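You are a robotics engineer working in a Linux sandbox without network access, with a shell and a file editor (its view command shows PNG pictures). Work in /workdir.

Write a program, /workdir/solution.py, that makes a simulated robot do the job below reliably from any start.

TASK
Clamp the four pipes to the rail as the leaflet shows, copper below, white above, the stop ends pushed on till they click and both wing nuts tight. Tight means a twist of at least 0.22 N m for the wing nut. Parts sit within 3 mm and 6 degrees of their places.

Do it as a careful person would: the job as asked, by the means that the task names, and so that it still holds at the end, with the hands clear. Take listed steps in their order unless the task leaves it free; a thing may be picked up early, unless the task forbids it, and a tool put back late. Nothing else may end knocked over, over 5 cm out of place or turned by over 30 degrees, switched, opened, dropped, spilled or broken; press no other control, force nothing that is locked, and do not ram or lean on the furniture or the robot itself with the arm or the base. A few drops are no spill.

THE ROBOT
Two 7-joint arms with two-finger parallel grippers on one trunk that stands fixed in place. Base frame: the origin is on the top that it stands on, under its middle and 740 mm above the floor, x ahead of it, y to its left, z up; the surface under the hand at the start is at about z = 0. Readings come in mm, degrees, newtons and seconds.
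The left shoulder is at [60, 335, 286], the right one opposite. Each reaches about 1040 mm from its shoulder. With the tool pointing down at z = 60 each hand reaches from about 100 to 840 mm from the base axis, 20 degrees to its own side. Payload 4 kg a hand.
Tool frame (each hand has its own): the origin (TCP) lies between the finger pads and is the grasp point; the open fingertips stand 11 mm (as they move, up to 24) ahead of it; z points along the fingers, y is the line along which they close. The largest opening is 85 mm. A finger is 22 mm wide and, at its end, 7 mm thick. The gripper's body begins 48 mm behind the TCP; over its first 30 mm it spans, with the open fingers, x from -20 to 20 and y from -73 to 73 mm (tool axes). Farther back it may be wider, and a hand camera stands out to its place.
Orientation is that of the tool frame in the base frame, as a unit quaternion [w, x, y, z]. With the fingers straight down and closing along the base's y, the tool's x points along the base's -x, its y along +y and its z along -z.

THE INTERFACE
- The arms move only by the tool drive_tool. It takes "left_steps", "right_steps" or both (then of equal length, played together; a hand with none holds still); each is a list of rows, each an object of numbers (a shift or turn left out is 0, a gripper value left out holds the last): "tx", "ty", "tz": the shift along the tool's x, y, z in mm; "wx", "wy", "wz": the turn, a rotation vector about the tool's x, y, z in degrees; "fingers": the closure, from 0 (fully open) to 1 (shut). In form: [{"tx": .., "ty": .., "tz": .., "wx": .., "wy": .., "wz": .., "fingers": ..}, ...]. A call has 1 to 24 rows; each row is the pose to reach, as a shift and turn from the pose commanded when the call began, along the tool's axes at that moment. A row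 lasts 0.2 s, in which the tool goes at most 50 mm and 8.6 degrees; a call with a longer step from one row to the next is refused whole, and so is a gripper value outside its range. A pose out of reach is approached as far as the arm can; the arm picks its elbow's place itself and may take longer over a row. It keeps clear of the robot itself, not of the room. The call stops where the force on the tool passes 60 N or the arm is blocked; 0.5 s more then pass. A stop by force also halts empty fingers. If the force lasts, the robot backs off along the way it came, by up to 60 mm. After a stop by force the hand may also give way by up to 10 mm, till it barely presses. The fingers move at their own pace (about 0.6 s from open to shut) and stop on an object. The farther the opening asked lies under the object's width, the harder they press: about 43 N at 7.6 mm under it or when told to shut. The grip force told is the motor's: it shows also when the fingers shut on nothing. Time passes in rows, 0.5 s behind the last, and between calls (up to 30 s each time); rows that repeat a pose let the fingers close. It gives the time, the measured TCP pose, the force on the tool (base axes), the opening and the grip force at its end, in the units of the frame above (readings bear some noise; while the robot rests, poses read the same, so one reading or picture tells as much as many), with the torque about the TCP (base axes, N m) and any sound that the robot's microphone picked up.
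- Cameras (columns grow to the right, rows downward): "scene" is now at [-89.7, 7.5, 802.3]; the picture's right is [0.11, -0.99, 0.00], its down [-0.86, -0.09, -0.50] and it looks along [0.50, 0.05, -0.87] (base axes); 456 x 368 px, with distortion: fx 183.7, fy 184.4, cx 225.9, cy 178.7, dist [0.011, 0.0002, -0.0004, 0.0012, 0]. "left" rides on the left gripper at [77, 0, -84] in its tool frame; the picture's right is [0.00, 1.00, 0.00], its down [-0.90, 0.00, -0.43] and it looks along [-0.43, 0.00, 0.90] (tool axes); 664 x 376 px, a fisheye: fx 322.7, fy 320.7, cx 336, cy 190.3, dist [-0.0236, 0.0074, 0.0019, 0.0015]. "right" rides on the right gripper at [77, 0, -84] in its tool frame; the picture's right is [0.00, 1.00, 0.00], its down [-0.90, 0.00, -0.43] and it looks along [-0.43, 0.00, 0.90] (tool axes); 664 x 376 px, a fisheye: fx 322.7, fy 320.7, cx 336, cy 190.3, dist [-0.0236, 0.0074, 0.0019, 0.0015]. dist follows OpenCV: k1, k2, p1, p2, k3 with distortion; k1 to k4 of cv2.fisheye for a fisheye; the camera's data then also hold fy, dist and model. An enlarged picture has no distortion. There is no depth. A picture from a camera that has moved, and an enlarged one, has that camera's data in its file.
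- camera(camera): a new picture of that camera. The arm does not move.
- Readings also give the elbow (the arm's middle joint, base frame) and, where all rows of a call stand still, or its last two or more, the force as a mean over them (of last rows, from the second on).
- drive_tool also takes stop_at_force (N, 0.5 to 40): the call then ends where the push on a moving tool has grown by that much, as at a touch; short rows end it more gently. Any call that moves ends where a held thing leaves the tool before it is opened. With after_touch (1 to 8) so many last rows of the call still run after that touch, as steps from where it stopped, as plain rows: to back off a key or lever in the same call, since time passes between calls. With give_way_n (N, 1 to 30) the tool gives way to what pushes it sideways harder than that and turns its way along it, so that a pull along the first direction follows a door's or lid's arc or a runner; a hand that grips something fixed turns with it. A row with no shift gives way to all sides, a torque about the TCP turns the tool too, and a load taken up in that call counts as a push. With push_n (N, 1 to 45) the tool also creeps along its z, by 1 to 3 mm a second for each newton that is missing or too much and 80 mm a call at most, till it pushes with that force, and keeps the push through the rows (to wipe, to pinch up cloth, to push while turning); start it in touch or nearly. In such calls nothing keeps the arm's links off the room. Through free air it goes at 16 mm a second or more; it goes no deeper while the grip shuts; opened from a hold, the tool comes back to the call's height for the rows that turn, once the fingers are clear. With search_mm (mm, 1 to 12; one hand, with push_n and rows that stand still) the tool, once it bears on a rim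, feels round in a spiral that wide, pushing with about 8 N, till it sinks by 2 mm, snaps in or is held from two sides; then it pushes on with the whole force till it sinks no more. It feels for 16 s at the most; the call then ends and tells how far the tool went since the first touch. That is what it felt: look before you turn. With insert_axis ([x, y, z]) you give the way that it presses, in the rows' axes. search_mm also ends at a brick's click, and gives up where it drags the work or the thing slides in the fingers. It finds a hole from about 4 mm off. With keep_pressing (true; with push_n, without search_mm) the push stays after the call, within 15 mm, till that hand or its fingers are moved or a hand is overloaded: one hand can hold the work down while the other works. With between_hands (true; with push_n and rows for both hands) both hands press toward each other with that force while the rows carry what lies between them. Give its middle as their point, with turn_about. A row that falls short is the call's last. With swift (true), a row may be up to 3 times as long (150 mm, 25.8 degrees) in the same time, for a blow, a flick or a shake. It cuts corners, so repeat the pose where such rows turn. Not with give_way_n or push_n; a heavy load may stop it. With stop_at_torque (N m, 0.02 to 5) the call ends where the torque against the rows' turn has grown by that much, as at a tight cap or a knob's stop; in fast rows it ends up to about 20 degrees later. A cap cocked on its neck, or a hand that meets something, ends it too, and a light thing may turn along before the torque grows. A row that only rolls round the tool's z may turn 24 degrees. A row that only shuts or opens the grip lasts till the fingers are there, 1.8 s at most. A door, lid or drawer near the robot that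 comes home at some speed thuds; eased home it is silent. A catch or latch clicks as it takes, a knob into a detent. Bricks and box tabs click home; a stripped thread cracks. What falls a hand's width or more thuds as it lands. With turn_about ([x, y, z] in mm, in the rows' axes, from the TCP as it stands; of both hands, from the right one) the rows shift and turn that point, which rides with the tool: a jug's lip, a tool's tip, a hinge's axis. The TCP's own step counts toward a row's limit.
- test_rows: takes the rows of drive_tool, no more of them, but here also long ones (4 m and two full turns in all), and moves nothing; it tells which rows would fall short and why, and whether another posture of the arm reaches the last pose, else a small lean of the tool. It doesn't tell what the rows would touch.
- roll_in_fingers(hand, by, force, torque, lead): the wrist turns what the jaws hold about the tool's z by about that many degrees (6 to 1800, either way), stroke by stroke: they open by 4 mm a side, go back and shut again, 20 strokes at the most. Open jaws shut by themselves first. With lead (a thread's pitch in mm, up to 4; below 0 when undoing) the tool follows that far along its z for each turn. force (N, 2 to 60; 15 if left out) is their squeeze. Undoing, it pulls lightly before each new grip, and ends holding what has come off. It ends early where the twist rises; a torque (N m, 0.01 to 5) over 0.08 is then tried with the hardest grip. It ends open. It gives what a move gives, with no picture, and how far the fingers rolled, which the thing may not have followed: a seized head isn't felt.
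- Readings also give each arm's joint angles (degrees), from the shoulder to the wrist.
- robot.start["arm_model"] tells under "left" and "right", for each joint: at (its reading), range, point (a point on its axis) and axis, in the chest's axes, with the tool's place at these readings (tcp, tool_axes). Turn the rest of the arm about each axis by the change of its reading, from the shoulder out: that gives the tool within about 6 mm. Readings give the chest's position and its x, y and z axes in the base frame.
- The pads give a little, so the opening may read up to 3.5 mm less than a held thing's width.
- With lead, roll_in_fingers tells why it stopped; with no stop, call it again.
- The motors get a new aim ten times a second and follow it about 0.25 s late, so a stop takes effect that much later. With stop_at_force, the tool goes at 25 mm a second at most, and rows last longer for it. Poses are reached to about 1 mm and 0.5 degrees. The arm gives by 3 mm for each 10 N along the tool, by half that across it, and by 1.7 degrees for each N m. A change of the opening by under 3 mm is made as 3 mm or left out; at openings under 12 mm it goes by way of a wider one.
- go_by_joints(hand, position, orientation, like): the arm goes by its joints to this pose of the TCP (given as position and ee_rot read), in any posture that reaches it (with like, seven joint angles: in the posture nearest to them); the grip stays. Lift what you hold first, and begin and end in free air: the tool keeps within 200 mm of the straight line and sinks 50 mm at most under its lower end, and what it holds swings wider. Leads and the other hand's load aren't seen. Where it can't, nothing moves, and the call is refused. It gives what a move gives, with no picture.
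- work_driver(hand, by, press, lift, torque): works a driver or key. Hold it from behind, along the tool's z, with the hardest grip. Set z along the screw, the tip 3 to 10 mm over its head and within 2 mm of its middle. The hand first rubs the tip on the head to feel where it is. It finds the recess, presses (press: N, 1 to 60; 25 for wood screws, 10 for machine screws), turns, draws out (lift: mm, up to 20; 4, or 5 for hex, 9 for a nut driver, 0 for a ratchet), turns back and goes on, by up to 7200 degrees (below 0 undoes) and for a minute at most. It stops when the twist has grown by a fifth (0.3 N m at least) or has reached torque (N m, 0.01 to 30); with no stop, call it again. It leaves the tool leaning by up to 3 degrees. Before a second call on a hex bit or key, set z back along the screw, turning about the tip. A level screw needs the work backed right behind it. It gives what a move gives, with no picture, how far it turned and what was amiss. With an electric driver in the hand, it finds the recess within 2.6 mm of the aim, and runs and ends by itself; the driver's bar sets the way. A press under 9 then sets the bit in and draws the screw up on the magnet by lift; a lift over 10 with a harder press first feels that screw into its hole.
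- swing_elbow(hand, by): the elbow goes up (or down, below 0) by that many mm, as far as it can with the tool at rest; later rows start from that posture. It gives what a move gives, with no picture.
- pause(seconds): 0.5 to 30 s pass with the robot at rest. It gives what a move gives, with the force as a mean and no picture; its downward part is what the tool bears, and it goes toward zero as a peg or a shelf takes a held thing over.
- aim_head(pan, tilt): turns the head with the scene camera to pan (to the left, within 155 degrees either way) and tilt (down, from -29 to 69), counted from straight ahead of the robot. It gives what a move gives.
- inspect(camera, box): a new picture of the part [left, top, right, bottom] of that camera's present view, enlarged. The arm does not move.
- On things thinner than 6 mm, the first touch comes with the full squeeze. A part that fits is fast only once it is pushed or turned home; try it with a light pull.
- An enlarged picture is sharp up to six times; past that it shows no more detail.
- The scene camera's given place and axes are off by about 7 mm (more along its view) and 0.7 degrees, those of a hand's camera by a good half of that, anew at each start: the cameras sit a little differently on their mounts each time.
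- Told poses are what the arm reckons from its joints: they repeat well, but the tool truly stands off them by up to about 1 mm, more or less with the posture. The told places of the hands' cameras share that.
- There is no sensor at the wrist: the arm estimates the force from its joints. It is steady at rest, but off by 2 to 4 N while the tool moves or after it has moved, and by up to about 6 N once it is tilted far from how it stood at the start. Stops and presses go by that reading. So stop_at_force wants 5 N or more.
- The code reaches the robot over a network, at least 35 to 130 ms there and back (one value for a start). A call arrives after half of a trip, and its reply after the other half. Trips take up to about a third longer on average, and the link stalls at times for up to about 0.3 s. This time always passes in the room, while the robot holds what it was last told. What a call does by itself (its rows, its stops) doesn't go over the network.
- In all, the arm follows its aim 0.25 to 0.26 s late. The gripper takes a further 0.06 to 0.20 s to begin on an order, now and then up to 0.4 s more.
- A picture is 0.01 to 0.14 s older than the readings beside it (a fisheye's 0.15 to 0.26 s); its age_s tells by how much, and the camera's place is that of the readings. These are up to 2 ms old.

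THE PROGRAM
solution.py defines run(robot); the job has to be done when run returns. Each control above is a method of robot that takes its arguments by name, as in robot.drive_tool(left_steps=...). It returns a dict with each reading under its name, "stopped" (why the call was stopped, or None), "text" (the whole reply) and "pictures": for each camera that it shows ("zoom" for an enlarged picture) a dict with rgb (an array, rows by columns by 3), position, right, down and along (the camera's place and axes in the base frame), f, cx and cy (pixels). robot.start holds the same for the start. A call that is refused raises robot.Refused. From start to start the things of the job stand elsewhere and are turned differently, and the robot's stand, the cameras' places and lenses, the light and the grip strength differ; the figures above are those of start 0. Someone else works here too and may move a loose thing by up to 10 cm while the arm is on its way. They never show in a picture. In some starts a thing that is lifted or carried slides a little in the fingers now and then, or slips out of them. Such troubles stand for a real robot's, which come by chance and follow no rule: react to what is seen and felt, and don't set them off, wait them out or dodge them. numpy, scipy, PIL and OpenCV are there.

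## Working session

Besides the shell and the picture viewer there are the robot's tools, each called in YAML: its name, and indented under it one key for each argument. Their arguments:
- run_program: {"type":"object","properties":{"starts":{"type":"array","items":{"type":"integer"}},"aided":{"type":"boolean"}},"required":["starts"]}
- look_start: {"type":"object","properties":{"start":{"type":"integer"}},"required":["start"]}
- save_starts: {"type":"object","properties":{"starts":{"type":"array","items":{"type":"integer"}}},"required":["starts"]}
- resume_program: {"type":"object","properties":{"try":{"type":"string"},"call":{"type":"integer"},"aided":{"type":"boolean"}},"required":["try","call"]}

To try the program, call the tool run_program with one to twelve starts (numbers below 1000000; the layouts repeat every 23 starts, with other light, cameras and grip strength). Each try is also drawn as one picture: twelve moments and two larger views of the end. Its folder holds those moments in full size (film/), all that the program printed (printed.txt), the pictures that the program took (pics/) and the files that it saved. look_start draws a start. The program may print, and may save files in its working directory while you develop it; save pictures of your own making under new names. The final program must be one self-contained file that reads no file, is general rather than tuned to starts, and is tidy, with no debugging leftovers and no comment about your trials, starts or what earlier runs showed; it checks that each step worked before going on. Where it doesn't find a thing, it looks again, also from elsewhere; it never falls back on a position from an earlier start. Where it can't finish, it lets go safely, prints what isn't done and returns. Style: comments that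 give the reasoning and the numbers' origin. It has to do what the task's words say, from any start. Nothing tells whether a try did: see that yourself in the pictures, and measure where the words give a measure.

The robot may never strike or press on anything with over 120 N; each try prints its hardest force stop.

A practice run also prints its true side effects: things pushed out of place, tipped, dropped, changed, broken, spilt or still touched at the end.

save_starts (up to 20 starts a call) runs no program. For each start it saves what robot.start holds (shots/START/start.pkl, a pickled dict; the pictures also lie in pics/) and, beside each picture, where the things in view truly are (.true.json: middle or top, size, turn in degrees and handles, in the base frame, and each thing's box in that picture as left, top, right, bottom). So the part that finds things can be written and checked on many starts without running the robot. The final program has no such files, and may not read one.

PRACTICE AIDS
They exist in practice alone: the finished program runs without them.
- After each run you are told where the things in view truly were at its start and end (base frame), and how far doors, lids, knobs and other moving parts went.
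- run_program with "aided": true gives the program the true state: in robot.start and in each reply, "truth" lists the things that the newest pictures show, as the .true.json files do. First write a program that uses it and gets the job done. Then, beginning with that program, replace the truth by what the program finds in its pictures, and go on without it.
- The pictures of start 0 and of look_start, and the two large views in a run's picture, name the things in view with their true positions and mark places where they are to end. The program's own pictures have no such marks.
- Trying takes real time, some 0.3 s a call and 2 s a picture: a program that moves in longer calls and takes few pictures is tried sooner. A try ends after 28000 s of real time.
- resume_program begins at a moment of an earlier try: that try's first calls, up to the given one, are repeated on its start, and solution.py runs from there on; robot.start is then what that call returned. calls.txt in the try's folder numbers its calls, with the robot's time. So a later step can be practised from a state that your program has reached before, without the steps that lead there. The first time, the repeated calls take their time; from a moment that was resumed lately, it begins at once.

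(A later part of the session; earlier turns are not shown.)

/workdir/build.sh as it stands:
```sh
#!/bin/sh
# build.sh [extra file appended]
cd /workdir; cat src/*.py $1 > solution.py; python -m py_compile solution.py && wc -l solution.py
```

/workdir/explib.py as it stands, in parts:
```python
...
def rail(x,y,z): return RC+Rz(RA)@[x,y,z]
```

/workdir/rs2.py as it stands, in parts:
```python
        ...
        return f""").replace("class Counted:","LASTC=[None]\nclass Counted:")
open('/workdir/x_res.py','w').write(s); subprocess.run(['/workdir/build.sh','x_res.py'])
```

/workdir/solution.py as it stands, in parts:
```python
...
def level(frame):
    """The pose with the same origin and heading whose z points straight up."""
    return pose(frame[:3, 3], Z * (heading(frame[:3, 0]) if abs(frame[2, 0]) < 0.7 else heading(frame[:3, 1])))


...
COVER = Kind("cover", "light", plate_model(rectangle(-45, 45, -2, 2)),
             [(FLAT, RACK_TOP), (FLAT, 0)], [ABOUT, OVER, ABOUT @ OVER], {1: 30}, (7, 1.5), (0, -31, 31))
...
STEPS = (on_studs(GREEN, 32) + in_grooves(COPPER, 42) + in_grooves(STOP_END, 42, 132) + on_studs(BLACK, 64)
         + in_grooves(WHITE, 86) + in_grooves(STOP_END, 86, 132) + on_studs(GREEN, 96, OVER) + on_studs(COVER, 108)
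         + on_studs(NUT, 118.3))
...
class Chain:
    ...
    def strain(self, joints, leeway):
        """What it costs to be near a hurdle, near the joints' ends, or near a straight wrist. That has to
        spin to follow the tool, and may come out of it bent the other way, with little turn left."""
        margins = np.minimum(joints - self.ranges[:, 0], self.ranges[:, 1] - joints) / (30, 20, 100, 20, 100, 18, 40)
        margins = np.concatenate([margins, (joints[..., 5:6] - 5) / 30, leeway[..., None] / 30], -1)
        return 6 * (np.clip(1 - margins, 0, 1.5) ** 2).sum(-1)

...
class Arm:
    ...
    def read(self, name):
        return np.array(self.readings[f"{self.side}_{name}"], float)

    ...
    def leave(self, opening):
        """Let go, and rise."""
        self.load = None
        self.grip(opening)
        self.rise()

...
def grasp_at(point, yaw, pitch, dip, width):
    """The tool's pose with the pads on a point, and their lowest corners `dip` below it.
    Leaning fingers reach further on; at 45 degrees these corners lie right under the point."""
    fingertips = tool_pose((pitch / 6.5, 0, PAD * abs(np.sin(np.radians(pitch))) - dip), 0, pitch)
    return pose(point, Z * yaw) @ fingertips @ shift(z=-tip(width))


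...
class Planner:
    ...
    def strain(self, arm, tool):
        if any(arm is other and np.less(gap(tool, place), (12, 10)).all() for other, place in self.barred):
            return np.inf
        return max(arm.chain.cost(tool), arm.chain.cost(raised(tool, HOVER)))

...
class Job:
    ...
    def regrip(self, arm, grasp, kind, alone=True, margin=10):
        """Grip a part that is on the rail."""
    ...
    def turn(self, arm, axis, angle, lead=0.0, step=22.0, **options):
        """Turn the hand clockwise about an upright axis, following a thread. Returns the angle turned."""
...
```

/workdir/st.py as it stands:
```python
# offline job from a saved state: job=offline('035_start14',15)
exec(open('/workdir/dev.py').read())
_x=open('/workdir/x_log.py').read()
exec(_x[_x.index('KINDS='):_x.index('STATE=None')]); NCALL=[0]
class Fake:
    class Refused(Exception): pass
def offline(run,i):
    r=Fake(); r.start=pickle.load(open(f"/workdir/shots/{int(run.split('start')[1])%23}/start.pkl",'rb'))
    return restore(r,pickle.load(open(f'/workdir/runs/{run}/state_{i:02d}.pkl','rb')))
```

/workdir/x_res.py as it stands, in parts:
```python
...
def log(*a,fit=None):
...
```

```bash
cd /workdir && python - <<'E'
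s=open('rs2.py').read()
s=s.replace("open('/workdir/x_res.py','w')","""import os
if os.environ.get('TWIST'):
    s=s.replace("    for i,(kind,goal) in list(enumerate(STEPS))[first:]:","""+'"""'+"""    for (k,g),ang in zip(STEPS[14:16],eval(%r)):
        arm=job.nearest; gs=[level(arm.rail@g)@grasp_at(0*X,f,0,1.5,30) for f in (0,180)]
        job.regrip(arm,min(gs,key=lambda t:job.planner.strain(arm,t)),COVER); job.turn(arm,(arm.rail@g)[:2,3],ang); arm.leave(44); log('TWISTED',ang)
    for i,(kind,goal) in list(enumerate(STEPS))[first:]:"""+'"""'+""" % os.environ['TWIST'])
open('/workdir/x_res.py','w')""")
open('rs2.py','w').write(s)
E
TWIST="(10,-10)" python rs2.py 16 051_start23009; grep -c TWISTED solution.py
```

```text
2473 solution.py
051_start23009 call 658
1
```

resume_program:
  try: "051_start23009"
  call: 658
  aided: true

```text
start 23009: the program ran to its end; ended at 1774 s after 374 calls; force stops 0; side effects: none; picture: runs/053_start23009/film.png
truly, at the start (base frame, mm): green clamp half middle [269.0, 83.0, 10.0], turned 47.0 degrees; black middle clamp middle [224.0, -42.0, 22.0], turned -14.0 degrees; green clamp half middle [127.0, 42.0, 10.0], turned 147.0 degrees; clamp cover plate middle [310.0, 155.0, 16.0], turned 123.0 degrees; green clamp half middle [400.0, 118.0, 10.0], turned -141.0 degrees; black middle clamp middle [190.0, 23.0, 22.0], turned -43.0 degrees; green clamp half middle [114.0, 139.0, 10.0], turned 141.0 degrees; clamp cover plate middle [273.0, 212.0, 16.0], turned 123.0 degrees; copper pipe length middle [641.0, -266.0, 25.0], turned 144.0 degrees; copper pipe length middle [690.0, -301.0, 25.0], turned 144.0 degrees; white pipe length middle [739.0, -336.0, 25.0], turned 144.0 degrees;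 white pipe length middle [787.0, -372.0, 25.0], turned 144.0 degrees; wing nut middle [624.0, -58.0, 9.0], turned 173.0 degrees; wing nut middle [474.0, 34.0, 9.0], turned -173.0 degrees; pipe stop end middle [509.0, -76.0, 14.0], turned -118.0 degrees; pipe stop end middle [535.0, -15.0, 14.0], turned -125.0 degrees
truly, at the end (base frame, mm): green clamp half middle [477.0, -209.0, 96.0], turned 135.0 degrees; black middle clamp middle [477.0, -209.0, 64.0], turned -45.0 degrees; green clamp half middle [357.0, -88.0, 96.0], turned 134.0 degrees; clamp cover plate middle [477.0, -209.0, 108.0], turned 135.0 degrees; green clamp half middle [477.0, -209.0, 32.0], turned -45.0 degrees; black middle clamp middle [357.0, -88.0, 64.0], turned -45.0 degrees; green clamp half middle [357.0, -88.0, 32.0], turned 135.0 degrees; clamp cover plate middle [356.0, -89.0, 108.0], turned 135.0 degrees; copper pipe length middle [435.0, -131.0, 42.0], turned 45.0 degrees; copper pipe length middle [399.0, -165.0, 42.0], turned 45.0 degrees; white pipe length middle [434.0, -131.0, 86.0], turned 45.0 degrees; white pipe length middle [399.0, -166.0, 86.0], turned 45.0 degrees; wing nut middle [357.0, -88.0, 121.0], turned -140.0 degrees; wing nut middle [477.0, -209.0, 121.0], turned 25.0 degrees; pipe stop end middle [306.0, -73.0, 86.0], turned 46.0 degrees; pipe stop end middle [341.0, -37.0, 86.0], turned 45.0 degrees
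835 Setback: the wing nut slipped out of the right hand.
1032 [1032 1774s] DONE
```

```bash
cd /workdir; grep -v "carry\|leeway\|short" runs/053_start23009/log.txt | grep -v "stroke 0.0 [0-9.]* [2-6]\." | cut -c1-175
```

```text
[660 1138s] COVERS [((357.0, -89.0, 108.0), 135.0, 0), ((477.0, -209.0, 108.0), 135.0, 0)] 16
[663 1144s] COVERS [((357.0, -89.0, 108.0), 135.0, 0), ((476.0, -209.0, 108.0), 135.0, 0)] 16
[664 1145s] COVERS [((357.0, -89.0, 108.0), 135.0, 0), ((477.0, -209.0, 108.0), 125.0, 0)] 16
[666 1148s] TWISTED 10
[672 1156s] COVERS [((357.0, -89.0, 108.0), 145.0, 0), ((477.0, -209.0, 108.0), 125.0, 0)] 16
[674 1159s] TWISTED -10
SAVED 16 call 674 cpu 1 wall 29
[677 1163s] examine wing nut 0.9 [-0.28 -0.02 -1.07  0.15 -1.55  6.3 ]
[677 1163s] pick right wing nut 7.48 [473.78  40.26  25.26] [-83.56  15.  ] 52 False
[685 1175s] set down 5.12 [430.   80.    8.3] [-30. -60.]
[688 1180s] in hand wing nut 0.97 [-0.39 -0.06 -0.74 -0.   -1.01  0.  ] 42
[696 1195s] examine wing nut 0.94 [  -0.97    4.31    0.     -0.      0.   -179.34]
[696 1195s] pick right wing nut 2.22 [434.22  78.71  27.18] [-119.01    0.  ] 38 True
[706 1209s] in hand wing nut 0.97 [ 0.32 -0.19 -0.38  0.   -0.63  0.  ] 18
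[710 1216s]   touch [0. 0.] -0.74 144.4 [-1.9  0.8  3.1]
[713 1223s]   pull 143.8 143.8 [-0.5 -0.3 -7.4] [ 0.28 -0.31 -0.04]
[760 1304s]   stroke 0.0 100.9 1.66 1.83 18 [ 0.8 -3.3  1.2] [ 0.22 -0.1  -0.11] [223. -90. 591.]
[766 1317s]   stroke 0.0 43.7 0.56 1.21 18 [-1.4 -1.3  3.3] [ 0.36 -0.24 -0.1 ] [ 275. -342.  648.]
[772 1330s]   stroke 0.0 34.4 0.46 0.62 18 [-1.6  1.2  4.3] [ 0.07 -0.47 -0.17] [ 309. -417.  614.]
[778 1343s]   stroke 99.93 171.4 0.56 0.34 17 [-2.   1.6  0. ] [-0.21 -0.34 -0.01] [ 250. -270.  656.]
[779 1344s]      95.93 [ 0.15 -0.51  0.53] -0.06
[780 1345s]      91.93 [ 0.11 -0.31  0.39] -0.06
[785 1350s] review cover 0.7 0.94 [-0.45  0.89 -0.08  0.14 -0.15 -9.99]
[799 1375s] COVERS [((357.0, -89.0, 108.0), 145.0, 0), ((477.0, -209.0, 108.0), 135.0, 0)] 16
[812 1400s]   stroke 37.93 135.5 0.28 -0.28 17 [0.2 0.7 3.5] [ 0.07  0.03 -0.15] [ 310. -416.  613.]
[813 1401s]      33.93 [ 0.24 -0.21  0.46] 0.0
[814 1402s]      29.93 [ 0.22 -0.29  0.55] 0.0
[820 1409s] review cover 0.6 0.93 [-1.09  0.33 -0.06  0.23 -0.22 -0.18]
SAVED 17 call 820 cpu 8 wall 273
[823 1413s] examine wing nut 0.94 [ 1.51  0.13 -1.85  0.44 -4.5   6.5 ]
[823 1413s] pick right wing nut 7.53 [624.75 -51.59  25.28] [-96.56  15.  ] 52 False
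[832 1427s] set down 7.07 [550.  -70.    8.3] [-240.  -60.]
   !! 835 drive_tool None stopped in row 4 (right hand): the held thing left the tool; the commanded pose is now the measured one
Setback: the wing nut slipped out of the right hand.
[835 1438s] SETBACK the wing nut slipped out of the right hand
[846 1452s] review wing nut 0.2 0.96 [ 0.12 -0.3   2.71  0.    0.   -7.23]
[855 1466s] stray wing nut [((0.84), (0.43)), ((0.84), (0.41)), ((0.84), (0.41)), ((0.84), (0.41)), ((0.83), (0.43))]
[855 1466s] clear wing nut [  10.25 -120.52    9.07] 1.0
[855 1466s] pick right wing nut 2.4 [496.09 -55.42  23.32] [-221.46    0.  ] 52 False
[865 1490s] set down 7.77 [520.   -40.     8.84] [-210.     -5.06]
[868 1496s] in hand wing nut 0.98 [ 0.39 -0.18 -1.53 -0.    2.42 -0.  ] 42
[876 1512s] examine wing nut 0.92 [-0.17 -0.19 -0.27 -0.    0.25 -0.18]
[876 1512s] pick right wing nut 7.61 [508.38 -33.18  24.19] [-29.69  45.  ] 52 False
[884 1522s] set down 6.24 [400.   50.    8.3] [-30. -60.]
[887 1529s] in hand wing nut 0.96 [-1.05 -0.13 -0.43  0.    1.87  0.  ] 42
[895 1544s] examine wing nut 0.93 [  -0.53    4.77    0.      0.     -0.   -178.57]
[895 1544s] pick right wing nut 2.22 [404.39  48.07  27.18] [-118.57    0.  ] 38 True
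[905 1556s] in hand wing nut 0.95 [ 0.09 -0.13  0.47  0.   -0.28  0.  ] 18
[909 1564s]   touch [0. 0.] -0.53 144.8 [-1.6 -1.1  4. ]
[912 1570s]   pull 144.0 144.0 [ 0.  -4.  -5.5] [ 0.27 -0.1   0.01]
[959 1654s]   stroke 0.0 101.3 1.97 1.85 18 [ 1.1 -4.3  0.7] [ 0.06 -0.2  -0.05] [100. -94. 632.]
[965 1668s]   stroke 0.0 46.7 1.57 1.23 18 [-2.2 -0.3  0.1] [ 0.26 -0.56 -0.16] [ 233. -278.  666.]
[970 1679s]   stroke 0.0 33.2 0.67 0.65 18 [-1.7 -3.5  2. ] [ 0.2  -0.34  0.1 ] [ 325. -356.  611.]
[976 1691s]   stroke 56.7 80.7 0.37 0.25 17 [-2.6 -0.2  0.5] [ 0.18 -0.42  0.12] [ 413. -393.  507.]
[977 1692s]      52.7 [ 0.45 -0.35  0.83] 0.0
[983 1700s] review cover 0.74 0.91 [ 0.36  0.46 -0.01  0.07  0.14  9.75]
[997 1725s] COVERS [((356.0, -89.0, 108.0), 135.0, 0), ((477.0, -209.0, 108.0), 135.0, 0)] 16
[1009 1747s]   stroke 101.01 152.5 0.58 0.22 17 [-0.1 -1.7  0.8] [ 0.28 -0.09  0.03] [ 397. -390.  531.]
[1010 1748s]      97.01 [ 0.28 -0.28  0.43] 0.0
[1011 1749s]      93.01 [0.41 0.21 0.17] 0.0
[1012 1750s]      89.01 [ 0.28 -0.14  0.36] 0.0
[1013 1751s]      85.01 [-0.01 -0.29  0.15] 0.0
[1014 1752s]      81.01 [ 0.21 -0.71  0.16] 0.0
[1015 1753s]      77.01 [ 0.29 -0.47  0.23] 0.0
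[1016 1754s]      73.01 [ 0.17 -0.32 -0.07] 0.0
[1017 1755s]      69.01 [ 0.2  -0.1  -0.01] 0.0
[1018 1756s]      65.01 [ 0.24 -0.47 -0.03] 0.0
[1019 1757s]      61.01 [ 0.06 -0.25  0.08] 0.0
[1020 1758s]      57.01 [-0.14 -0.23  0.18] 0.0
[1021 1759s]      53.01 [-0.19 -0.1   0.33] 0.0
[1022 1760s]      49.01 [-0.24 -0.12  0.35] 0.0
[1023 1761s]      45.01 [ 0.   -0.22  0.42] 0.0
[1024 1762s]      41.01 [-0.09 -0.05  0.66] 0.0
[1030 1770s] review cover 0.6 0.86 [ 0.59  0.58 -0.07  0.17  0.09 -0.45]
[1032 1774s] DONE
```

```bash
cd /workdir; cp -r src src_053; python final.py; grep -n "log(\|keep_sighting\|pickle\|open(" solution.py | head; sed -n 110,420p solution.py
```

```text
LOCAL edges eye
UNDEFINED set() 2355 lines
453:    return np.log(colours + 20) @ np.float32([[1 / 3, 2, 0], [1 / 3, -2, 2], [1 / 3, 0, -2]])
491:    before, here, after = (np.log(rise[rows, best + k] + 0.1) for k in range(3))
608:    logs = np.log(picture.blurred(0.6) + 8)
# ------------------------------------------------------------------------------ models

def line_samples(start, end, spacing):
    """Points and tangents along an edge; its very ends belong to two edges and are left out."""
    count = max(1, round(np.linalg.norm(end - start) / spacing))
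    shares = (np.arange(count)[:, None] + 0.5) / count
    return np.c_[start + shares * (end - start), np.tile(unit(end - start), (count, 1))]


def circle_samples(radius, height, spacing):
    angles = np.linspace(0, 2 * np.pi, max(12, round(2 * np.pi * radius / spacing)), endpoint=False)
    cos, sin = np.cos(angles), np.sin(angles)
    return np.c_[radius * cos, radius * sin, 0 * cos + height, -sin, cos, 0 * cos]


def moved_samples(frame, samples):
    return np.c_[apply(frame, samples[:, :3]), samples[:, 3:] @ frame[:3, :3].T]


class Solid:
    """A body that lies between the corners `low` and `high` of its own frame."""

    def __init__(self, low, high, frame):
        self.low, self.high, self.frame = np.array(low, float), np.array(high, float), frame

    def overshoot(self, points):
        return np.maximum(self.low - points, points - self.high)

    def distance(self, points):
        """How far the points lie outside the bounds; negative inside."""
        overshoot = self.overshoot(points)
        return np.linalg.norm(np.maximum(overshoot, 0), axis=1) + np.minimum(overshoot.max(1), 0)

    def skin(self, spacing):
        points = grid(*[np.linspace(a, b, int((b - a) / spacing) + 2) for a, b in zip(self.low, self.high)])
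        return points[((points == self.low) | (points == self.high)).any(1)]


class Prism(Solid):
    """An outline in the xy plane of a frame, drawn out along z."""

    def __init__(self, outline, bottom, top, frame=np.eye(4)):
        self.outline = np.array(outline, float)
        super().__init__([*self.outline.min(0), bottom], [*self.outline.max(0), top], frame)

    def loops(self):
        return [np.c_[self.outline, np.full(len(self.outline), z)] for z in (self.low[2], self.high[2])]

    def contains(self, points):
        """Even-odd rule: a ray along x from an inner point crosses the outline an odd number of times."""
        x, y = points[..., 0], points[..., 1]
        inside = np.zeros(x.shape, bool)
        for (x0, y0), (x1, y1) in zip(self.outline, np.roll(self.outline, 1, 0)):
            if y0 != y1:
                inside ^= ((y0 > y) != (y1 > y)) & (x < x0 + (y - y0) * (x1 - x0) / (y1 - y0))
        return inside

    def edges(self, eye, spacing):
        return self.creases(spacing)

    @functools.lru_cache(None)
    def creases(self, spacing):
        bottom, top = self.loops()
        sides = unit(np.roll(self.outline, -1, 0) - self.outline)
        sharp = (sides * np.roll(sides, 1, 0)).sum(1) < np.cos(np.radians(30))
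        lines = [pair for loop in (bottom, top) for pair in zip(loop, np.roll(loop, -1, 0))]
        lines += zip(bottom[sharp], top[sharp])
        return np.vstack([line_samples(start, end, spacing) for start, end in lines])


class Lathe(Solid):
    """A round body about the z axis of a frame, from pairs of height and radius."""

    def __init__(self, profile, frame=np.eye(4)):
        self.profile = np.array(profile, float)
        self.radius = self.profile[:, 1].max()
        super().__init__([-self.radius, -self.radius, profile[0][0]], [self.radius, self.radius, profile[-1][0]], frame)

    def overshoot(self, points):
        return np.c_[np.hypot(points[:, 0], points[:, 1]) - self.radius, super().overshoot(points)[:, 2]]

    def skin(self, spacing):
        points = super().skin(spacing)
        points[:, :2] /= np.maximum(np.hypot(points[:, :1], points[:, 1:2]) / self.radius, 1)
        return points

    def loops(self):
        return [circle_samples(radius, height, radius / 3)[:, :3] for height, radius in self.profile]

    def contains(self, points):
        return np.hypot(points[..., 0], points[..., 1]) < np.interp(points[..., 2], *self.profile.T) - 0.2

    def edges(self, eye, spacing):
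        """The circles of the profile, and the lines where the view grazes its straight stretches."""
        found = [circle_samples(radius, height, spacing) for height, radius in self.profile]
        distance = np.hypot(eye[0], eye[1])
        for (z0, r0), (z1, r1) in zip(self.profile, self.profile[1:]):
            if r0 == r1 and distance > r0:
                for side in (-1, 1):
                    angle = np.arctan2(eye[1], eye[0]) + side * np.arccos(r0 / distance)
                    foot = r0 * np.array([np.cos(angle), np.sin(angle), 0])
                    found.append(line_samples(foot + z0 * Z, foot + z1 * Z, spacing))
        return np.vstack(found)


def rectangle(x0, x1, y0, y1):
    return [(x0, y0), (x1, y0), (x1, y1), (x0, y1)]


def block(x0, x1, y0, y1, z0, z1, frame=np.eye(4)):
    return Prism(rectangle(x0, x1, y0, y1), z0, z1, frame)


def post(radius, bottom, top, frame=np.eye(4)):
    return Lathe([(bottom, radius), (top, radius)], frame)


class Model:
    """Solids, and marks on them (holes, printed lines) as points with tangents."""

    def __init__(self, solids, marks=(), spacing=2.0):
        self.solids, self.marks, self.spacing = solids, list(marks), spacing
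        self.corners = [apply(solid.frame, np.vstack(solid.loops())) for solid in solids]
        self.points = np.vstack(self.corners)
        self.radius = np.linalg.norm(self.points, axis=1).max()

    def skins(self):
        """Points on each solid's surface, closer together on small solids, which get into tight places."""
        return [apply(solid.frame, solid.skin(max(5, np.median(solid.high - solid.low) / 7))) for solid in self.solids]

    def core(self):
        """Some 80 points spread through the solids."""
        points = np.random.default_rng(0).uniform(self.points.min(0), self.points.max(0), (4000, 3))
        inside = np.zeros(len(points), bool)
        for solid in self.solids:
            local = apply(inverse(solid.frame), points)
            inside |= (solid.distance(local) < 0) & solid.contains(local)
        return points[inside][:80]

    def edges(self, eye):
        return np.vstack(self.marks + [
            moved_samples(solid.frame, solid.edges(apply(inverse(solid.frame), eye), self.spacing))
            for solid in self.solids])

    def hides(self, points, eye):
        """Which points the solids hide from the eye: each ray is probed where it crosses a solid's bounds."""
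        hidden = np.zeros(len(points), bool)
        for solid in self.solids:
            back = inverse(solid.frame)
            origins = apply(back, points)
            rays = apply(back, eye) - origins
            rays[np.abs(rays) < 1e-9] = 1e-9
            # The bounds are drawn in a little, so that a solid doesn't hide its own edges.
            bounds = np.stack([solid.low + 0.15 - origins, solid.high - 0.15 - origins]) / rays
            enter = np.maximum(bounds.min(0).max(1), 0.6 / np.linalg.norm(rays, axis=1))
            leave = np.minimum(bounds.max(0).min(1), 1)
            hit = np.flatnonzero((enter < leave) & ~hidden)
            if len(hit):
                shares = enter[hit, None] + (leave - enter)[hit, None] * np.linspace(0.02, 0.98, 16)
                hidden[hit] = solid.contains(origins[hit, None] + shares[..., None] * rays[hit, None]).any(1)
        return hidden


class Body(namedtuple("Body", "model pose")):
    """A model in its place."""

    @property
    def points(self):
        return apply(self.pose, np.vstack(self.model.skins))


AMPLE = 30.0    # a clearance beyond this is not told apart from it


def clearance(points, bodies):
    """The least distance from the points to the bodies."""
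    least = AMPLE
    for model, place in bodies:
        near = points[np.linalg.norm(points - place[:3, 3], axis=1) < model.radius + AMPLE]
        if len(near):
            least = min(least, *[solid.distance(apply(inverse(place @ solid.frame), near)).min()
                                 for solid in model.solids])
    return least


# ------------------------------------------------------------------------------- parts

# Sizes were measured in calibrated close-ups. A part's frame lies in its middle, with x along its
# length and z up. The rail's frame has x along its arrow and lies on the table under the plate's
# middle; the leaflet's view from above centres the pipes on it.
STUD_X, STUD_TOP, CHANNEL_Z = 85.0, 118.0, 22.0
PIPE_Y, PIPE_RADIUS, PIPE_END = 25.0, 11.0, 140.0
UPRIGHT = spin(X, 90)       # for an outline that is drawn in x and z
ALONG_X = spin(Y, 90)       # for a round body about x
LABEL = np.array([(x, y, 6.0) for x, y in rectangle(5, 55, -67, -37)])
WING = np.array([(7.5, -7), (11.6, -6.3), (20.6, 3), (20.5, 11.2), (14, 12.7), (7.2, 2.7)])
WING_EDGE = 6 * Z           # between the wings' outer edges, which are all that the pads touch of them


def grooved_side(height):
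    """One long side of a clamp's outline, with a half-round groove for each pipe."""
    angles = np.radians(np.linspace(0, 180, 9))
    grooves = [(x + PIPE_RADIUS * np.cos(a), height - PIPE_RADIUS * np.sin(a))
               for x in (PIPE_Y, -PIPE_Y) for a in angles]
    return np.array([(47, height)] + grooves + [(-47, height)])


def plate_model(outline):
    """A clamp or a cover: 30 mm wide, with a hole for the stud."""
    prism = Prism(outline, -15, 15, UPRIGHT)
    return Model([prism], [circle_samples(4.6, z, 1.2) for z in (prism.low[1], prism.high[1])])


def rail_model():
    lip = np.array([(19, 6), (19, 26.3), (17.3, 26.3), (15.8, CHANNEL_Z)])
    solids = [block(-125, 125, -70, 70, 0, 6)]
    for x in (-STUD_X, STUD_X):
        solids.append(Prism(np.r_[lip, lip[::-1] * (-1, 1)], -60, 60, shift(x) @ UPRIGHT))
        solids.append(Lathe([(CHANNEL_Z, 4), (STUD_TOP - 1, 4), (STUD_TOP, 3.1)], shift(x)))
    return Model(solids, [line_samples(a, b, 1.5) for a, b in zip(LABEL, np.roll(LABEL, 1, 0))], 3.0)


class Kind:
    """What is known of one sort of thing.

    rests: the ways in which it can lie, as pairs of a turn and the height of what it lies on.
    twins: the turns that leave it looking the same.
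    widths: its width along each of its axes on which the fingers may close.
    dips: how far below its middle the fingertips may reach when it is gripped to be fitted.
    offsets: where along it it may be gripped for that.
    yellow: the corners of a yellow patch, which tells its ends apart.
    """

    def __init__(self, name, colour, model, rests, twins=(), widths=None, dips=(0,), offsets=(0,),
                 yellow=None, is_round=False):
        self.name, self.model, self.twins = name, model, [np.eye(4), *twins]
        self.colours = (colour,) if yellow is None else (colour, "yellow")
        self.rests = [shift(z=floor - apply(turn, model.points)[:, 2].min()) @ turn for turn, floor in rests]
        self.widths, self.dips, self.offsets, self.yellow, self.is_round = widths, dips, offsets, yellow, is_round


FLAT, ON_SIDE, ON_END = np.eye(4), spin(X, 90), spin(Y, 90)
OVER, ABOUT = spin(X, 180), spin(Z, 180)
RACK_TOP = 14.0     # the wooden rack under the pipes and the batten under the covers
# A pipe's long sides tell little of its height or of where it ends, so its rings get the more points.
PIPE_MODEL = Model([Lathe([(-PIPE_END, 12.6), (-126, 12.6), (-124, 13.3), (-110.5, 13.3)], ALONG_X),
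                    post(PIPE_RADIUS, -110.5, PIPE_END, ALONG_X)],
                   [moved_samples(ALONG_X, circle_samples(radius, x, 1.0)) for x, radius in
                    ((-PIPE_END, 12.6), (-110.5, 13.3), (118, PIPE_RADIUS), (PIPE_END, PIPE_RADIUS))], 5.0)

RAIL = Kind("rail", "grey", rail_model(), [(FLAT, 0)], yellow=LABEL)
GREEN = Kind("green clamp half", "green", plate_model(np.r_[grooved_side(10), [(-47, -10), (47, -10)]]),
             [(FLAT, 0), (OVER, 0), (ON_SIDE, 0), (ON_END, 0)], [ABOUT], {1: 30, 2: 20}, (3,), (0, -33, 33))
BLACK = Kind("black clamp", "dark", plate_model(np.r_[grooved_side(22), -grooved_side(22)]),
             [(FLAT, 0), (ON_SIDE, 0), (ON_END, 0)], [ABOUT, OVER, ABOUT @ OVER], {1: 30, 2: 44}, (0,),
             (0, -33, 33))
# A cover is 4 mm thick. Beside the batten the fingers can reach past it, which holds it more surely.
COVER = Kind("cover", "light", plate_model(rectangle(-45, 45, -2, 2)),
             [(FLAT, RACK_TOP), (FLAT, 0)], [ABOUT, OVER, ABOUT @ OVER], {1: 30}, (7, 1.5), (0, -31, 31))
COPPER, WHITE = (
    Kind(name, colour, PIPE_MODEL, [(FLAT, RACK_TOP - 2.3), (spin(Y, 0.55), 0)], [], {1: 22}, (11,),
         (0, 15, -15, 30, -30), yellow=PIPE_MODEL.corners[0], is_round=True)
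    for name, colour in (("copper pipe", "copper"), ("white pipe", "light")))
# A stop end's marks are its mouth, the two edges of its blue ring and a groove near its closed end.
STOP_END = Kind("stop end", "drab",
                Model([Lathe([(-14, 15), (11, 15), (14, 12)], ALONG_X)],
                      [moved_samples(ALONG_X, circle_samples(radius, x, 1.5))
                       for x, radius in ((-14, 12.7), (-12.5, 15), (-10, 15), (8, 15))], 1.5),
                [(spin(Y, -90), 0), (FLAT, 0), (ON_END, 0)], [OVER], {0: 28, 1: 30}, (11,), is_round=True)
# A nut's middle is that of a grip along its axis, in which one finger lies between the wings and
# gets 11 to 17 mm from the other. Its second rest is on the boss's rim and both wing tips.
NUT = Kind("wing nut", "grey",
           Model([post(8.85, -8.3, 2.7)] + [Prism(WING * (side, 1), -1.9, 1.9, UPRIGHT) for side in (-1, 1)],
                 [circle_samples(4.3, 2.7, 1.2)], 1.2),
           [(ON_SIDE, 0), (spin(X, 125), 0), (FLAT, 0), (OVER, 0)], [ABOUT], {0: 42, 1: 18, 2: 15}, (5.3,))
SMALL = (STOP_END, NUT)


def on_studs(kind, height, turn=FLAT):
    return [(kind, shift(x, 0, height) @ spin(Z, 90) @ turn) for x in (-STUD_X, STUD_X)]


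def in_grooves(kind, height, x=0.0):
    return [(kind, shift(x, y, height)) for y in (-PIPE_Y, PIPE_Y)]


# The leaflet's order, with each part's goal in the rail's frame. The heights are those of the parts
# stacked on the channels' floor; a stop end goes 22 mm onto its pipe.
STEPS = (on_studs(GREEN, 32) + in_grooves(COPPER, 42) + in_grooves(STOP_END, 42, 132) + on_studs(BLACK, 64)
         + in_grooves(WHITE, 86) + in_grooves(STOP_END, 86, 132) + on_studs(GREEN, 96, OVER) + on_studs(COVER, 108)
         + on_studs(NUT, 118.3))


# ------------------------------------------------------------------------------ vision

class Picture:
    """A picture with its camera's pose (x right, y down, z along the view) and lens."""

    def __init__(self, data, correction=np.eye(4)):
        self.rgb = data["rgb"]
        axes = np.c_[data["right"], data["down"], data["along"]]
        self.told = pose(data["position"], Rotation.from_matrix(axes).as_matrix())
        self.frame = self.told @ correction
        self.focal = np.array([data["f"], data.get("fy", data["f"])])
        self.centre = np.array([data["cx"], data["cy"]]) - 0.5     # told from the corner, not the middle, of a pixel
        self.fisheye = data["dist"] if data.get("model") == "fisheye" else None
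        self.blurs = {}

    def corrected(self, correction):
```

run_program:
  starts: [23011,23012,23013,23014,23015,23016,23017]

```text
start 23011: the program ran to its end; ended at 1363 s after 817 calls; force stops 0; side effects: none; picture: runs/054_start23011/film.png
truly, at the start (base frame, mm): green clamp half middle [386.0, 163.0, 10.0], turned -99.0 degrees; black middle clamp middle [322.0, -248.0, 22.0], turned -125.0 degrees; green clamp half middle [135.0, -5.0, 10.0], turned 126.0 degrees; clamp cover plate middle [303.0, 217.0, 16.0], turned 128.0 degrees; green clamp half middle [199.0, -119.0, 10.0], turned -176.0 degrees; black middle clamp middle [29.0, 186.0, 22.0], turned 99.0 degrees; green clamp half middle [136.0, 131.0, 10.0], turned 112.0 degrees; clamp cover plate middle [261.0, 271.0, 16.0], turned 128.0 degrees; copper pipe length middle [656.0, -261.0, 25.0], turned 123.0 degrees; copper pipe length middle [688.0, -311.0, 25.0], turned 123.0 degrees; white pipe length middle [721.0, -361.0, 25.0], turned 123.0 degrees; white pipe length middle [754.0, -411.0, 25.0], turned 123.0 degrees; wing nut middle [464.0, 118.0, 9.0], turned 95.0 degrees; wing nut middle [476.0, 8.0, 9.0], turned 109.0 degrees; pipe stop end middle [660.0, -123.0, 14.0], turned -3.0 degrees; pipe stop end middle [369.0, 65.0, 14.0], turned -137.0 degrees
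truly, at the end (base frame, mm): green clamp half middle [478.0, -209.0, 32.0], turned -45.0 degrees; black middle clamp middle [477.0, -209.0, 64.0], turned -45.0 degrees; green clamp half middle [477.0, -209.0, 96.0], turned 134.0 degrees; clamp cover plate middle [477.0, -208.0, 108.0], turned 135.0 degrees; green clamp half middle [357.0, -88.0, 32.0], turned 135.0 degrees; black middle clamp middle [357.0, -88.0, 64.0], turned 135.0 degrees; green clamp half middle [357.0, -88.0, 96.0], turned 135.0 degrees; clamp cover plate middle [358.0, -88.0, 108.0], turned 135.0 degrees; copper pipe length middle [435.0, -131.0, 42.0], turned 45.0 degrees; copper pipe length middle [400.0, -166.0, 42.0], turned 45.0 degrees; white pipe length middle [435.0, -131.0, 86.0], turned 45.0 degrees; white pipe length middle [399.0, -166.0, 86.0], turned 45.0 degrees; wing nut middle [357.0, -88.0, 121.0], turned -107.0 degrees; wing nut middle [477.0, -209.0, 121.0], turned -118.0 degrees; pipe stop end middle [306.0, -72.0, 86.0], turned -136.0 degrees; pipe stop end middle [342.0, -38.0, 86.0], turned 45.0 degrees

start 23012: the program ran to its end; ended at 1453 s after 834 calls; force stops 0; side effects: none; picture: runs/054_start23012/film.png
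truly, at the start (base frame, mm): green clamp half middle [458.0, 67.0, 10.0], turned 14.0 degrees; black middle clamp middle [399.0, 139.0, 22.0], turned -54.0 degrees; green clamp half middle [227.0, 65.0, 10.0], turned 109.0 degrees; clamp cover plate middle [264.0, 263.0, 16.0], turned 132.0 degrees; green clamp half middle [299.0, 175.0, 10.0], turned 125.0 degrees; black middle clamp middle [196.0, -51.0, 22.0], turned 76.0 degrees; green clamp half middle [98.0, 72.0, 10.0], turned 160.0 degrees; clamp cover plate middle [218.0, 314.0, 16.0], turned 132.0 degrees; copper pipe length middle [580.0, -217.0, 25.0], turned 145.0 degrees; copper pipe length middle [629.0, -252.0, 25.0], turned 145.0 degrees; white pipe length middle [678.0, -286.0, 25.0], turned 145.0 degrees; white pipe length middle [727.0, -321.0, 25.0], turned 145.0 degrees; wing nut middle [504.0, 150.0, 9.0], turned -65.0 degrees; wing nut middle [327.0, 304.0, 9.0], turned -40.0 degrees; pipe stop end middle [638.0, -8.0, 14.0], turned -30.0 degrees; pipe stop end middle [605.0, -58.0, 14.0], turned 22.0 degrees
truly, at the end (base frame, mm): green clamp half middle [478.0, -138.0, 32.0], turned 135.0 degrees; black middle clamp middle [477.0, -138.0, 64.0], turned -45.0 degrees; green clamp half middle [357.0, -17.0, 96.0], turned -45.0 degrees; clamp cover plate middle [478.0, -138.0, 108.0], turned -46.0 degrees; green clamp half middle [357.0, -18.0, 32.0], turned 135.0 degrees; black middle clamp middle [357.0, -18.0, 64.0], turned 135.0 degrees; green clamp half middle [478.0, -138.0, 96.0], turned 134.0 degrees; clamp cover plate middle [358.0, -17.0, 108.0], turned 135.0 degrees; copper pipe length middle [435.0, -60.0, 42.0], turned 45.0 degrees; copper pipe length middle [399.0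, -94.0, 42.0], turned 45.0 degrees; white pipe length middle [434.0, -59.0, 86.0], turned 45.0 degrees; white pipe length middle [399.0, -95.0, 86.0], turned 45.0 degrees; wing nut middle [357.0, -18.0, 121.0], turned 56.0 degrees; wing nut middle [477.0, -138.0, 121.0], turned 48.0 degrees; pipe stop end middle [341.0, 34.0, 86.0], turned -134.0 degrees; pipe stop end middle [306.0, -2.0, 42.0], turned 45.0 degrees
Setback: the green clamp half slipped out of the right hand.
Setback: the stop end slipped out of the right hand.

start 23013: the program ran to its end; ended at 1745 s after 1037 calls; force stops 0; side effects: none; picture: runs/054_start23013/film.png
truly, at the start (base frame, mm): green clamp half middle [470.0, 121.0, 10.0], turned -161.0 degrees; black middle clamp middle [327.0, 295.0, 22.0], turned -155.0 degrees; green clamp half middle [132.0, 87.0, 10.0], turned 139.0 degrees; clamp cover plate middle [221.0, 226.0, 16.0], turned 107.0 degrees; green clamp half middle [355.0, 178.0, 10.0], turned 165.0 degrees; black middle clamp middle [193.0, 32.0, 22.0], turned 4.0 degrees; green clamp half middle [49.0, 183.0, 10.0], turned 154.0 degrees; clamp cover plate middle [200.0, 291.0, 16.0], turned 107.0 degrees; copper pipe length middle [589.0, -214.0, 25.0], turned 133.0 degrees; copper pipe length middle [630.0, -258.0, 25.0], turned 133.0 degrees; white pipe length middle [670.0, -302.0, 25.0], turned 133.0 degrees; white pipe length middle [711.0, -346.0, 25.0], turned 133.0 degrees; wing nut middle [598.0, -59.0, 9.0], turned -76.0 degrees; wing nut middle [570.0, 63.0, 9.0], turned -62.0 degrees; pipe stop end middle [512.0, 25.0, 14.0], turned 39.0 degrees; pipe stop end middle [359.0, -224.0, 14.0], turned -28.0 degrees
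truly, at the end (base frame, mm): green clamp half middle [478.0, -137.0, 32.0], turned 135.0 degrees; black middle clamp middle [357.0, -17.0, 64.0], turned -45.0 degrees; green clamp half middle [357.0, -18.0, 96.0], turned -45.0 degrees; clamp cover plate middle [477.0, -138.0, 108.0], turned 135.0 degrees; green clamp half middle [358.0, -17.0, 32.0], turned 135.0 degrees; black middle clamp middle [478.0, -138.0, 64.0], turned 135.0 degrees; green clamp half middle [478.0, -137.0, 96.0], turned -45.0 degrees; clamp cover plate middle [358.0, -17.0, 108.0], turned 135.0 degrees; copper pipe length middle [400.0, -94.0, 42.0], turned 45.0 degrees; copper pipe length middle [435.0, -59.0, 42.0], turned 45.0 degrees; white pipe length middle [435.0, -59.0, 86.0], turned 45.0 degrees; white pipe length middle [399.0, -94.0, 86.0], turned 45.0 degrees; wing nut middle [357.0, -18.0, 121.0], turned 148.0 degrees; wing nut middle [477.0, -138.0, 121.0], turned 136.0 degrees; pipe stop end middle [341.0, 34.0, 42.0], turned 45.0 degrees; pipe stop end middle [306.0, -1.0, 42.0], turned 45.0 degrees
Setback: the black clamp slipped out of the right hand.
Setback: the right hand met something on its way to the black clamp.
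Setback: the green clamp half slipped out of the right hand.

start 23014: the program ran to its end; ended at 1392 s after 850 calls; force stops 0; side effects: none; picture: runs/054_start23014/film.png
truly, at the start (base frame, mm): green clamp half middle [316.0, 119.0, 10.0], turned 108.0 degrees; black middle clamp middle [272.0, -125.0, 22.0], turned -5.0 degrees; green clamp half middle [172.0, -7.0, 10.0], turned 108.0 degrees; clamp cover plate middle [210.0, 245.0, 16.0], turned 137.0 degrees; green clamp half middle [535.0, -16.0, 10.0], turned 36.0 degrees; black middle clamp middle [434.0, 240.0, 22.0], turned -124.0 degrees; green clamp half middle [49.0, 106.0, 10.0], turned 123.0 degrees; clamp cover plate middle [160.0, 291.0, 16.0], turned 137.0 degrees; copper pipe length middle [612.0, -227.0, 25.0], turned 123.0 degrees; copper pipe length middle [645.0, -277.0, 25.0], turned 123.0 degrees; white pipe length middle [678.0, -327.0, 25.0], turned 123.0 degrees; white pipe length middle [711.0, -377.0, 25.0], turned 123.0 degrees; wing nut middle [624.0, -68.0, 9.0], turned -31.0 degrees; wing nut middle [644.0, -11.0, 9.0], turned -52.0 degrees; pipe stop end middle [564.0, -143.0, 14.0], turned -68.0 degrees; pipe stop end middle [754.0, -116.0, 14.0], turned 98.0 degrees
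truly, at the end (base frame, mm): green clamp half middle [357.0, -18.0, 32.0], turned 135.0 degrees; black middle clamp middle [357.0, -18.0, 64.0], turned -44.0 degrees; green clamp half middle [357.0, -17.0, 96.0], turned 135.0 degrees; clamp cover plate middle [478.0, -138.0, 108.0], turned 135.0 degrees; green clamp half middle [478.0, -138.0, 32.0], turned 135.0 degrees; black middle clamp middle [477.0, -138.0, 64.0], turned 135.0 degrees; green clamp half middle [478.0, -138.0, 96.0], turned 135.0 degrees; clamp cover plate middle [356.0, -17.0, 108.0], turned 136.0 degrees; copper pipe length middle [434.0, -59.0, 42.0], turned 45.0 degrees; copper pipe length middle [400.0, -95.0, 42.0], turned 45.0 degrees; white pipe length middle [433.0, -58.0, 86.0], turned 45.0 degrees; white pipe length middle [393.0, -89.0, 86.0], turned 45.0 degrees; wing nut middle [357.0, -18.0, 121.0], turned 164.0 degrees; wing nut middle [477.0, -138.0, 121.0], turned 157.0 degrees; pipe stop end middle [341.0, 34.0, 42.0], turned -135.0 degrees; pipe stop end middle [340.0, 35.0, 86.0], turned -134.0 degrees
Setback: the right hand closed to 0 mm instead of 30.

start 23015: the program ran to its end; ended at 1312 s after 821 calls; force stops 0; side effects: none; picture: runs/054_start23015/film.png
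truly, at the start (base frame, mm): green clamp half middle [351.0, -195.0, 10.0], turned 143.0 degrees; black middle clamp middle [286.0, 317.0, 22.0], turned -11.0 degrees; green clamp half middle [132.0, 113.0, 10.0], turned 124.0 degrees; clamp cover plate middle [222.0, 217.0, 16.0], turned 130.0 degrees; green clamp half middle [293.0, 83.0, 10.0], turned -148.0 degrees; black middle clamp middle [184.0, 5.0, 22.0], turned 157.0 degrees; green clamp half middle [74.0, 180.0, 10.0], turned 149.0 degrees; clamp cover plate middle [178.0, 269.0, 16.0], turned 130.0 degrees; copper pipe length middle [636.0, -188.0, 25.0], turned 123.0 degrees; copper pipe length middle [669.0, -238.0, 25.0], turned 123.0 degrees; white pipe length middle [702.0, -289.0, 25.0], turned 123.0 degrees; white pipe length middle [735.0, -339.0, 25.0], turned 123.0 degrees; wing nut middle [496.0, 49.0, 9.0], turned -80.0 degrees; wing nut middle [533.0, -11.0, 9.0], turned -128.0 degrees; pipe stop end middle [610.0, -6.0, 14.0], turned 10.0 degrees; pipe stop end middle [437.0, 108.0, 14.0], turned 66.0 degrees
truly, at the end (base frame, mm): green clamp half middle [477.0, -137.0, 32.0], turned 135.0 degrees; black middle clamp middle [478.0, -138.0, 64.0], turned -45.0 degrees; green clamp half middle [478.0, -137.0, 96.0], turned 135.0 degrees; clamp cover plate middle [478.0, -138.0, 108.0], turned 134.0 degrees; green clamp half middle [357.0, -17.0, 32.0], turned 135.0 degrees; black middle clamp middle [357.0, -17.0, 64.0], turned 135.0 degrees; green clamp half middle [357.0, -18.0, 96.0], turned -45.0 degrees; clamp cover plate middle [358.0, -18.0, 108.0], turned -45.0 degrees; copper pipe length middle [436.0, -60.0, 42.0], turned 45.0 degrees; copper pipe length middle [400.0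, -95.0, 42.0], turned 45.0 degrees; white pipe length middle [434.0, -59.0, 86.0], turned 45.0 degrees; white pipe length middle [399.0, -95.0, 86.0], turned 45.0 degrees; wing nut middle [357.0, -18.0, 121.0], turned 66.0 degrees; wing nut middle [477.0, -138.0, 121.0], turned 53.0 degrees; pipe stop end middle [341.0, 34.0, 86.0], turned -136.0 degrees; pipe stop end middle [342.0, 33.0, 42.0], turned 45.0 degrees
Setback: the right hand closed to 0 mm instead of 30.

start 23016: the program ran to its end; ended at 2690 s after 1403 calls; force stops 0; side effects: none; picture: runs/054_start23016/film.png
truly, at the start (base frame, mm): green clamp half middle [339.0, -183.0, 10.0], turned -130.0 degrees; black middle clamp middle [452.0, 120.0, 22.0], turned 67.0 degrees; green clamp half middle [133.0, 100.0, 10.0], turned 115.0 degrees; clamp cover plate middle [273.0, 230.0, 16.0], turned 137.0 degrees; green clamp half middle [155.0, -37.0, 10.0], turned 141.0 degrees; black middle clamp middle [181.0, 410.0, 22.0], turned -4.0 degrees; green clamp half middle [72.0, 154.0, 10.0], turned 143.0 degrees; clamp cover plate middle [223.0, 276.0, 16.0], turned 137.0 degrees; copper pipe length middle [679.0, -141.0, 25.0], turned 135.0 degrees; copper pipe length middle [721.0, -184.0, 25.0], turned 135.0 degrees; white pipe length middle [763.0, -227.0, 25.0], turned 135.0 degrees; white pipe length middle [805.0, -270.0, 25.0], turned 135.0 degrees; wing nut middle [495.0, 181.0, 9.0], turned -68.0 degrees; wing nut middle [374.0, 243.0, 9.0], turned 105.0 degrees; pipe stop end middle [610.0, -59.0, 14.0], turned 99.0 degrees; pipe stop end middle [490.0, 32.0, 14.0], turned -83.0 degrees
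truly, at the end (base frame, mm): green clamp half middle [478.0, -138.0, 32.0], turned -45.0 degrees; black middle clamp middle [478.0, -138.0, 64.0], turned -45.0 degrees; green clamp half middle [133.0, 100.0, 10.0], turned 115.0 degrees; clamp cover plate middle [273.0, 230.0, 16.0], turned 137.0 degrees; green clamp half middle [357.0, -18.0, 32.0], turned -45.0 degrees; black middle clamp middle [357.0, -18.0, 64.0], turned -45.0 degrees; green clamp half middle [72.0, 154.0, 10.0], turned 143.0 degrees; clamp cover plate middle [223.0, 276.0, 16.0], turned 137.0 degrees; copper pipe length middle [399.0, -95.0, 42.0], turned 45.0 degrees; copper pipe length middle [434.0, -59.0, 42.0], turned 45.0 degrees; white pipe length middle [764.0, -227.0, 25.0], turned 135.0 degrees; white pipe length middle [435.0, -60.0, 86.0], turned 45.0 degrees; wing nut middle [495.0, 181.0, 9.0], turned -68.0 degrees; wing nut middle [374.0, 243.0, 9.0], turned 105.0 degrees; pipe stop end middle [610.0, -59.0, 14.0], turned 99.0 degrees; pipe stop end middle [305.0, -2.0, 42.0], turned -134.0 degrees
Giving up: no white pipe is in sight and within reach. Not fitted: white pipe, stop end, stop end, green clamp half, green clamp half, cover, cover, wing nut, wing nut.

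start 23017: the program ran to its end; ended at 1433 s after 871 calls; force stops 0; side effects: none; picture: runs/054_start23017/film.png
truly, at the start (base frame, mm): green clamp half middle [315.0, 52.0, 10.0], turned 148.0 degrees; black middle clamp middle [197.0, -88.0, 22.0], turned -179.0 degrees; green clamp half middle [151.0, -13.0, 10.0], turned 121.0 degrees; clamp cover plate middle [304.0, 223.0, 16.0], turned 140.0 degrees; green clamp half middle [477.0, 6.0, 10.0], turned -151.0 degrees; black middle clamp middle [384.0, 113.0, 22.0], turned -144.0 degrees; green clamp half middle [114.0, 146.0, 10.0], turned 111.0 degrees; clamp cover plate middle [252.0, 267.0, 16.0], turned 140.0 degrees; copper pipe length middle [597.0, -317.0, 25.0], turned 146.0 degrees; copper pipe length middle [646.0, -351.0, 25.0], turned 146.0 degrees; white pipe length middle [696.0, -384.0, 25.0], turned 146.0 degrees; white pipe length middle [746.0, -417.0, 25.0], turned 146.0 degrees; wing nut middle [618.0, -65.0, 9.0], turned -62.0 degrees; wing nut middle [279.0, -181.0, 9.0], turned -24.0 degrees; pipe stop end middle [678.0, -90.0, 14.0], turned 70.0 degrees; pipe stop end middle [590.0, -199.0, 14.0], turned 170.0 degrees
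truly, at the end (base frame, mm): green clamp half middle [357.0, -88.0, 32.0], turned 135.0 degrees; black middle clamp middle [358.0, -89.0, 64.0], turned 135.0 degrees; green clamp half middle [477.0, -208.0, 96.0], turned 135.0 degrees; clamp cover plate middle [477.0, -208.0, 108.0], turned 135.0 degrees; green clamp half middle [478.0, -208.0, 32.0], turned -45.0 degrees; black middle clamp middle [478.0, -209.0, 64.0], turned -45.0 degrees; green clamp half middle [357.0, -88.0, 96.0], turned -45.0 degrees; clamp cover plate middle [357.0, -88.0, 108.0], turned 135.0 degrees; copper pipe length middle [434.0, -130.0, 42.0], turned 45.0 degrees; copper pipe length middle [399.0, -165.0, 42.0], turned 45.0 degrees; white pipe length middle [435.0, -131.0, 86.0], turned 45.0 degrees; white pipe length middle [400.0, -166.0, 86.0], turned 45.0 degrees; wing nut middle [477.0, -209.0, 121.0], turned -141.0 degrees; wing nut middle [357.0, -88.0, 121.0], turned 105.0 degrees; pipe stop end middle [305.0, -72.0, 42.0], turned -135.0 degrees; pipe stop end middle [306.0, -73.0, 86.0], turned 43.0 degrees
```

```bash
cd /workdir; ls runs/054_start23016/film runs/054_start23014/film; ls runs/054_start23016/pics | wc -l; awk '{print $NF}' runs/054_start23016/calls.txt | sort | uniq -c; cat replay.py | head -40
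```

```text
runs/054_start23014/film:
00_0s.png
01_44s.png
02_114s.png
03_166s.png
04_232s.png
05_320s.png
06_489s.png
07_672s.png
08_831s.png
09_973s.png
10_1199s.png
11_1392s.png

runs/054_start23016/film:
00_0s.png
01_54s.png
02_151s.png
03_251s.png
04_392s.png
05_600s.png
06_925s.png
07_1147s.png
08_1425s.png
09_1753s.png
10_2274s.png
11_2690s.png
680
    260 camera
    621 drive_tool
     77 inspect
     48 swing_elbow
    397 test_rows
# replay the survey of a run offline from its pictures: python replay.py run
exec(open('/workdir/st.py').read())
import re
def pics(run):
    return sorted([f for f in glob.glob(f'runs/{run}/pics/*.png') if '/000' not in f],key=lambda f:int(re.search(r'(\d+)_',f.split('pics/')[1])[1]))
def replay(run,verbose=True):
    lay=int(run.split('start')[1])%23
    r=Fake(); r.start=pickle.load(open(f"/workdir/shots/{lay}/start.pkl",'rb')); j=Job(r); rails=[]; P=pics(run); shots=[]
    while 'zoom' not in P[0]:
        f=P.pop(0); p=Picture(loadpic(f)); a=j.arms['right' in f]; fin=Body(finger_model(85),p.told@inverse(a.mount))
        shots.append((a,p,fin,f)); rails+=j.view(p,fin).find([RAIL],j.table.top)
    T=j.table; T.rail=max(rails,key=lambda p:p.trust).pose
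    last=shots[-1][0]
    for a in (last,j.other(last)):
        fits=[]
        for _ in range(4):
            p=Picture(loadpic(P.pop(0)))
            fits.append(Fit(p,RAIL.model,T.rail,T.rail,[9,9,7,1,1,2],[],grid(span(18,1.5),span(18,1.5),span(9,4.5),[0],[0],span(1.5,.75))))
        a.correction,a.rail=calibrate([f for f in fits if f.support>.55],T.rail); T.rail=a.rail
    T.wood[:]=0
    views=[(j.view(p.corrected(a.correction),fin),f) for a,p,fin,f in shots]; T.find_leaflet()
    def show(f):
        if verbose: print(os.path.basename(f),[(p.kind.name[:5],*p.pose[:2,3].round().astype(int).tolist(),round(float(p.trust),2)) for p in T.loose if p.kind in SMALL or p.trust<SURE],'missing',[k.name for k in T.missing(NEEDED)])
    for v,f in views: T.note(v); show(f)
    while 'zoom' not in P[0]:
        f=P.pop(0); a=j.arms['right' in f]; p=Picture(loadpic(f),a.correction); fin=Body(finger_model(85),p.told@inverse(a.mount))
        T.note(j.view(p,fin)); show(f)
    return j
if __name__=='__main__':
    j=replay(sys.argv[1]); print(twist(j.table.rail))
    for p in j.table.loose: print(p.kind.name,p.pose[:3,3].round(),round(p.trust,2),p.pose[2,:3])
```

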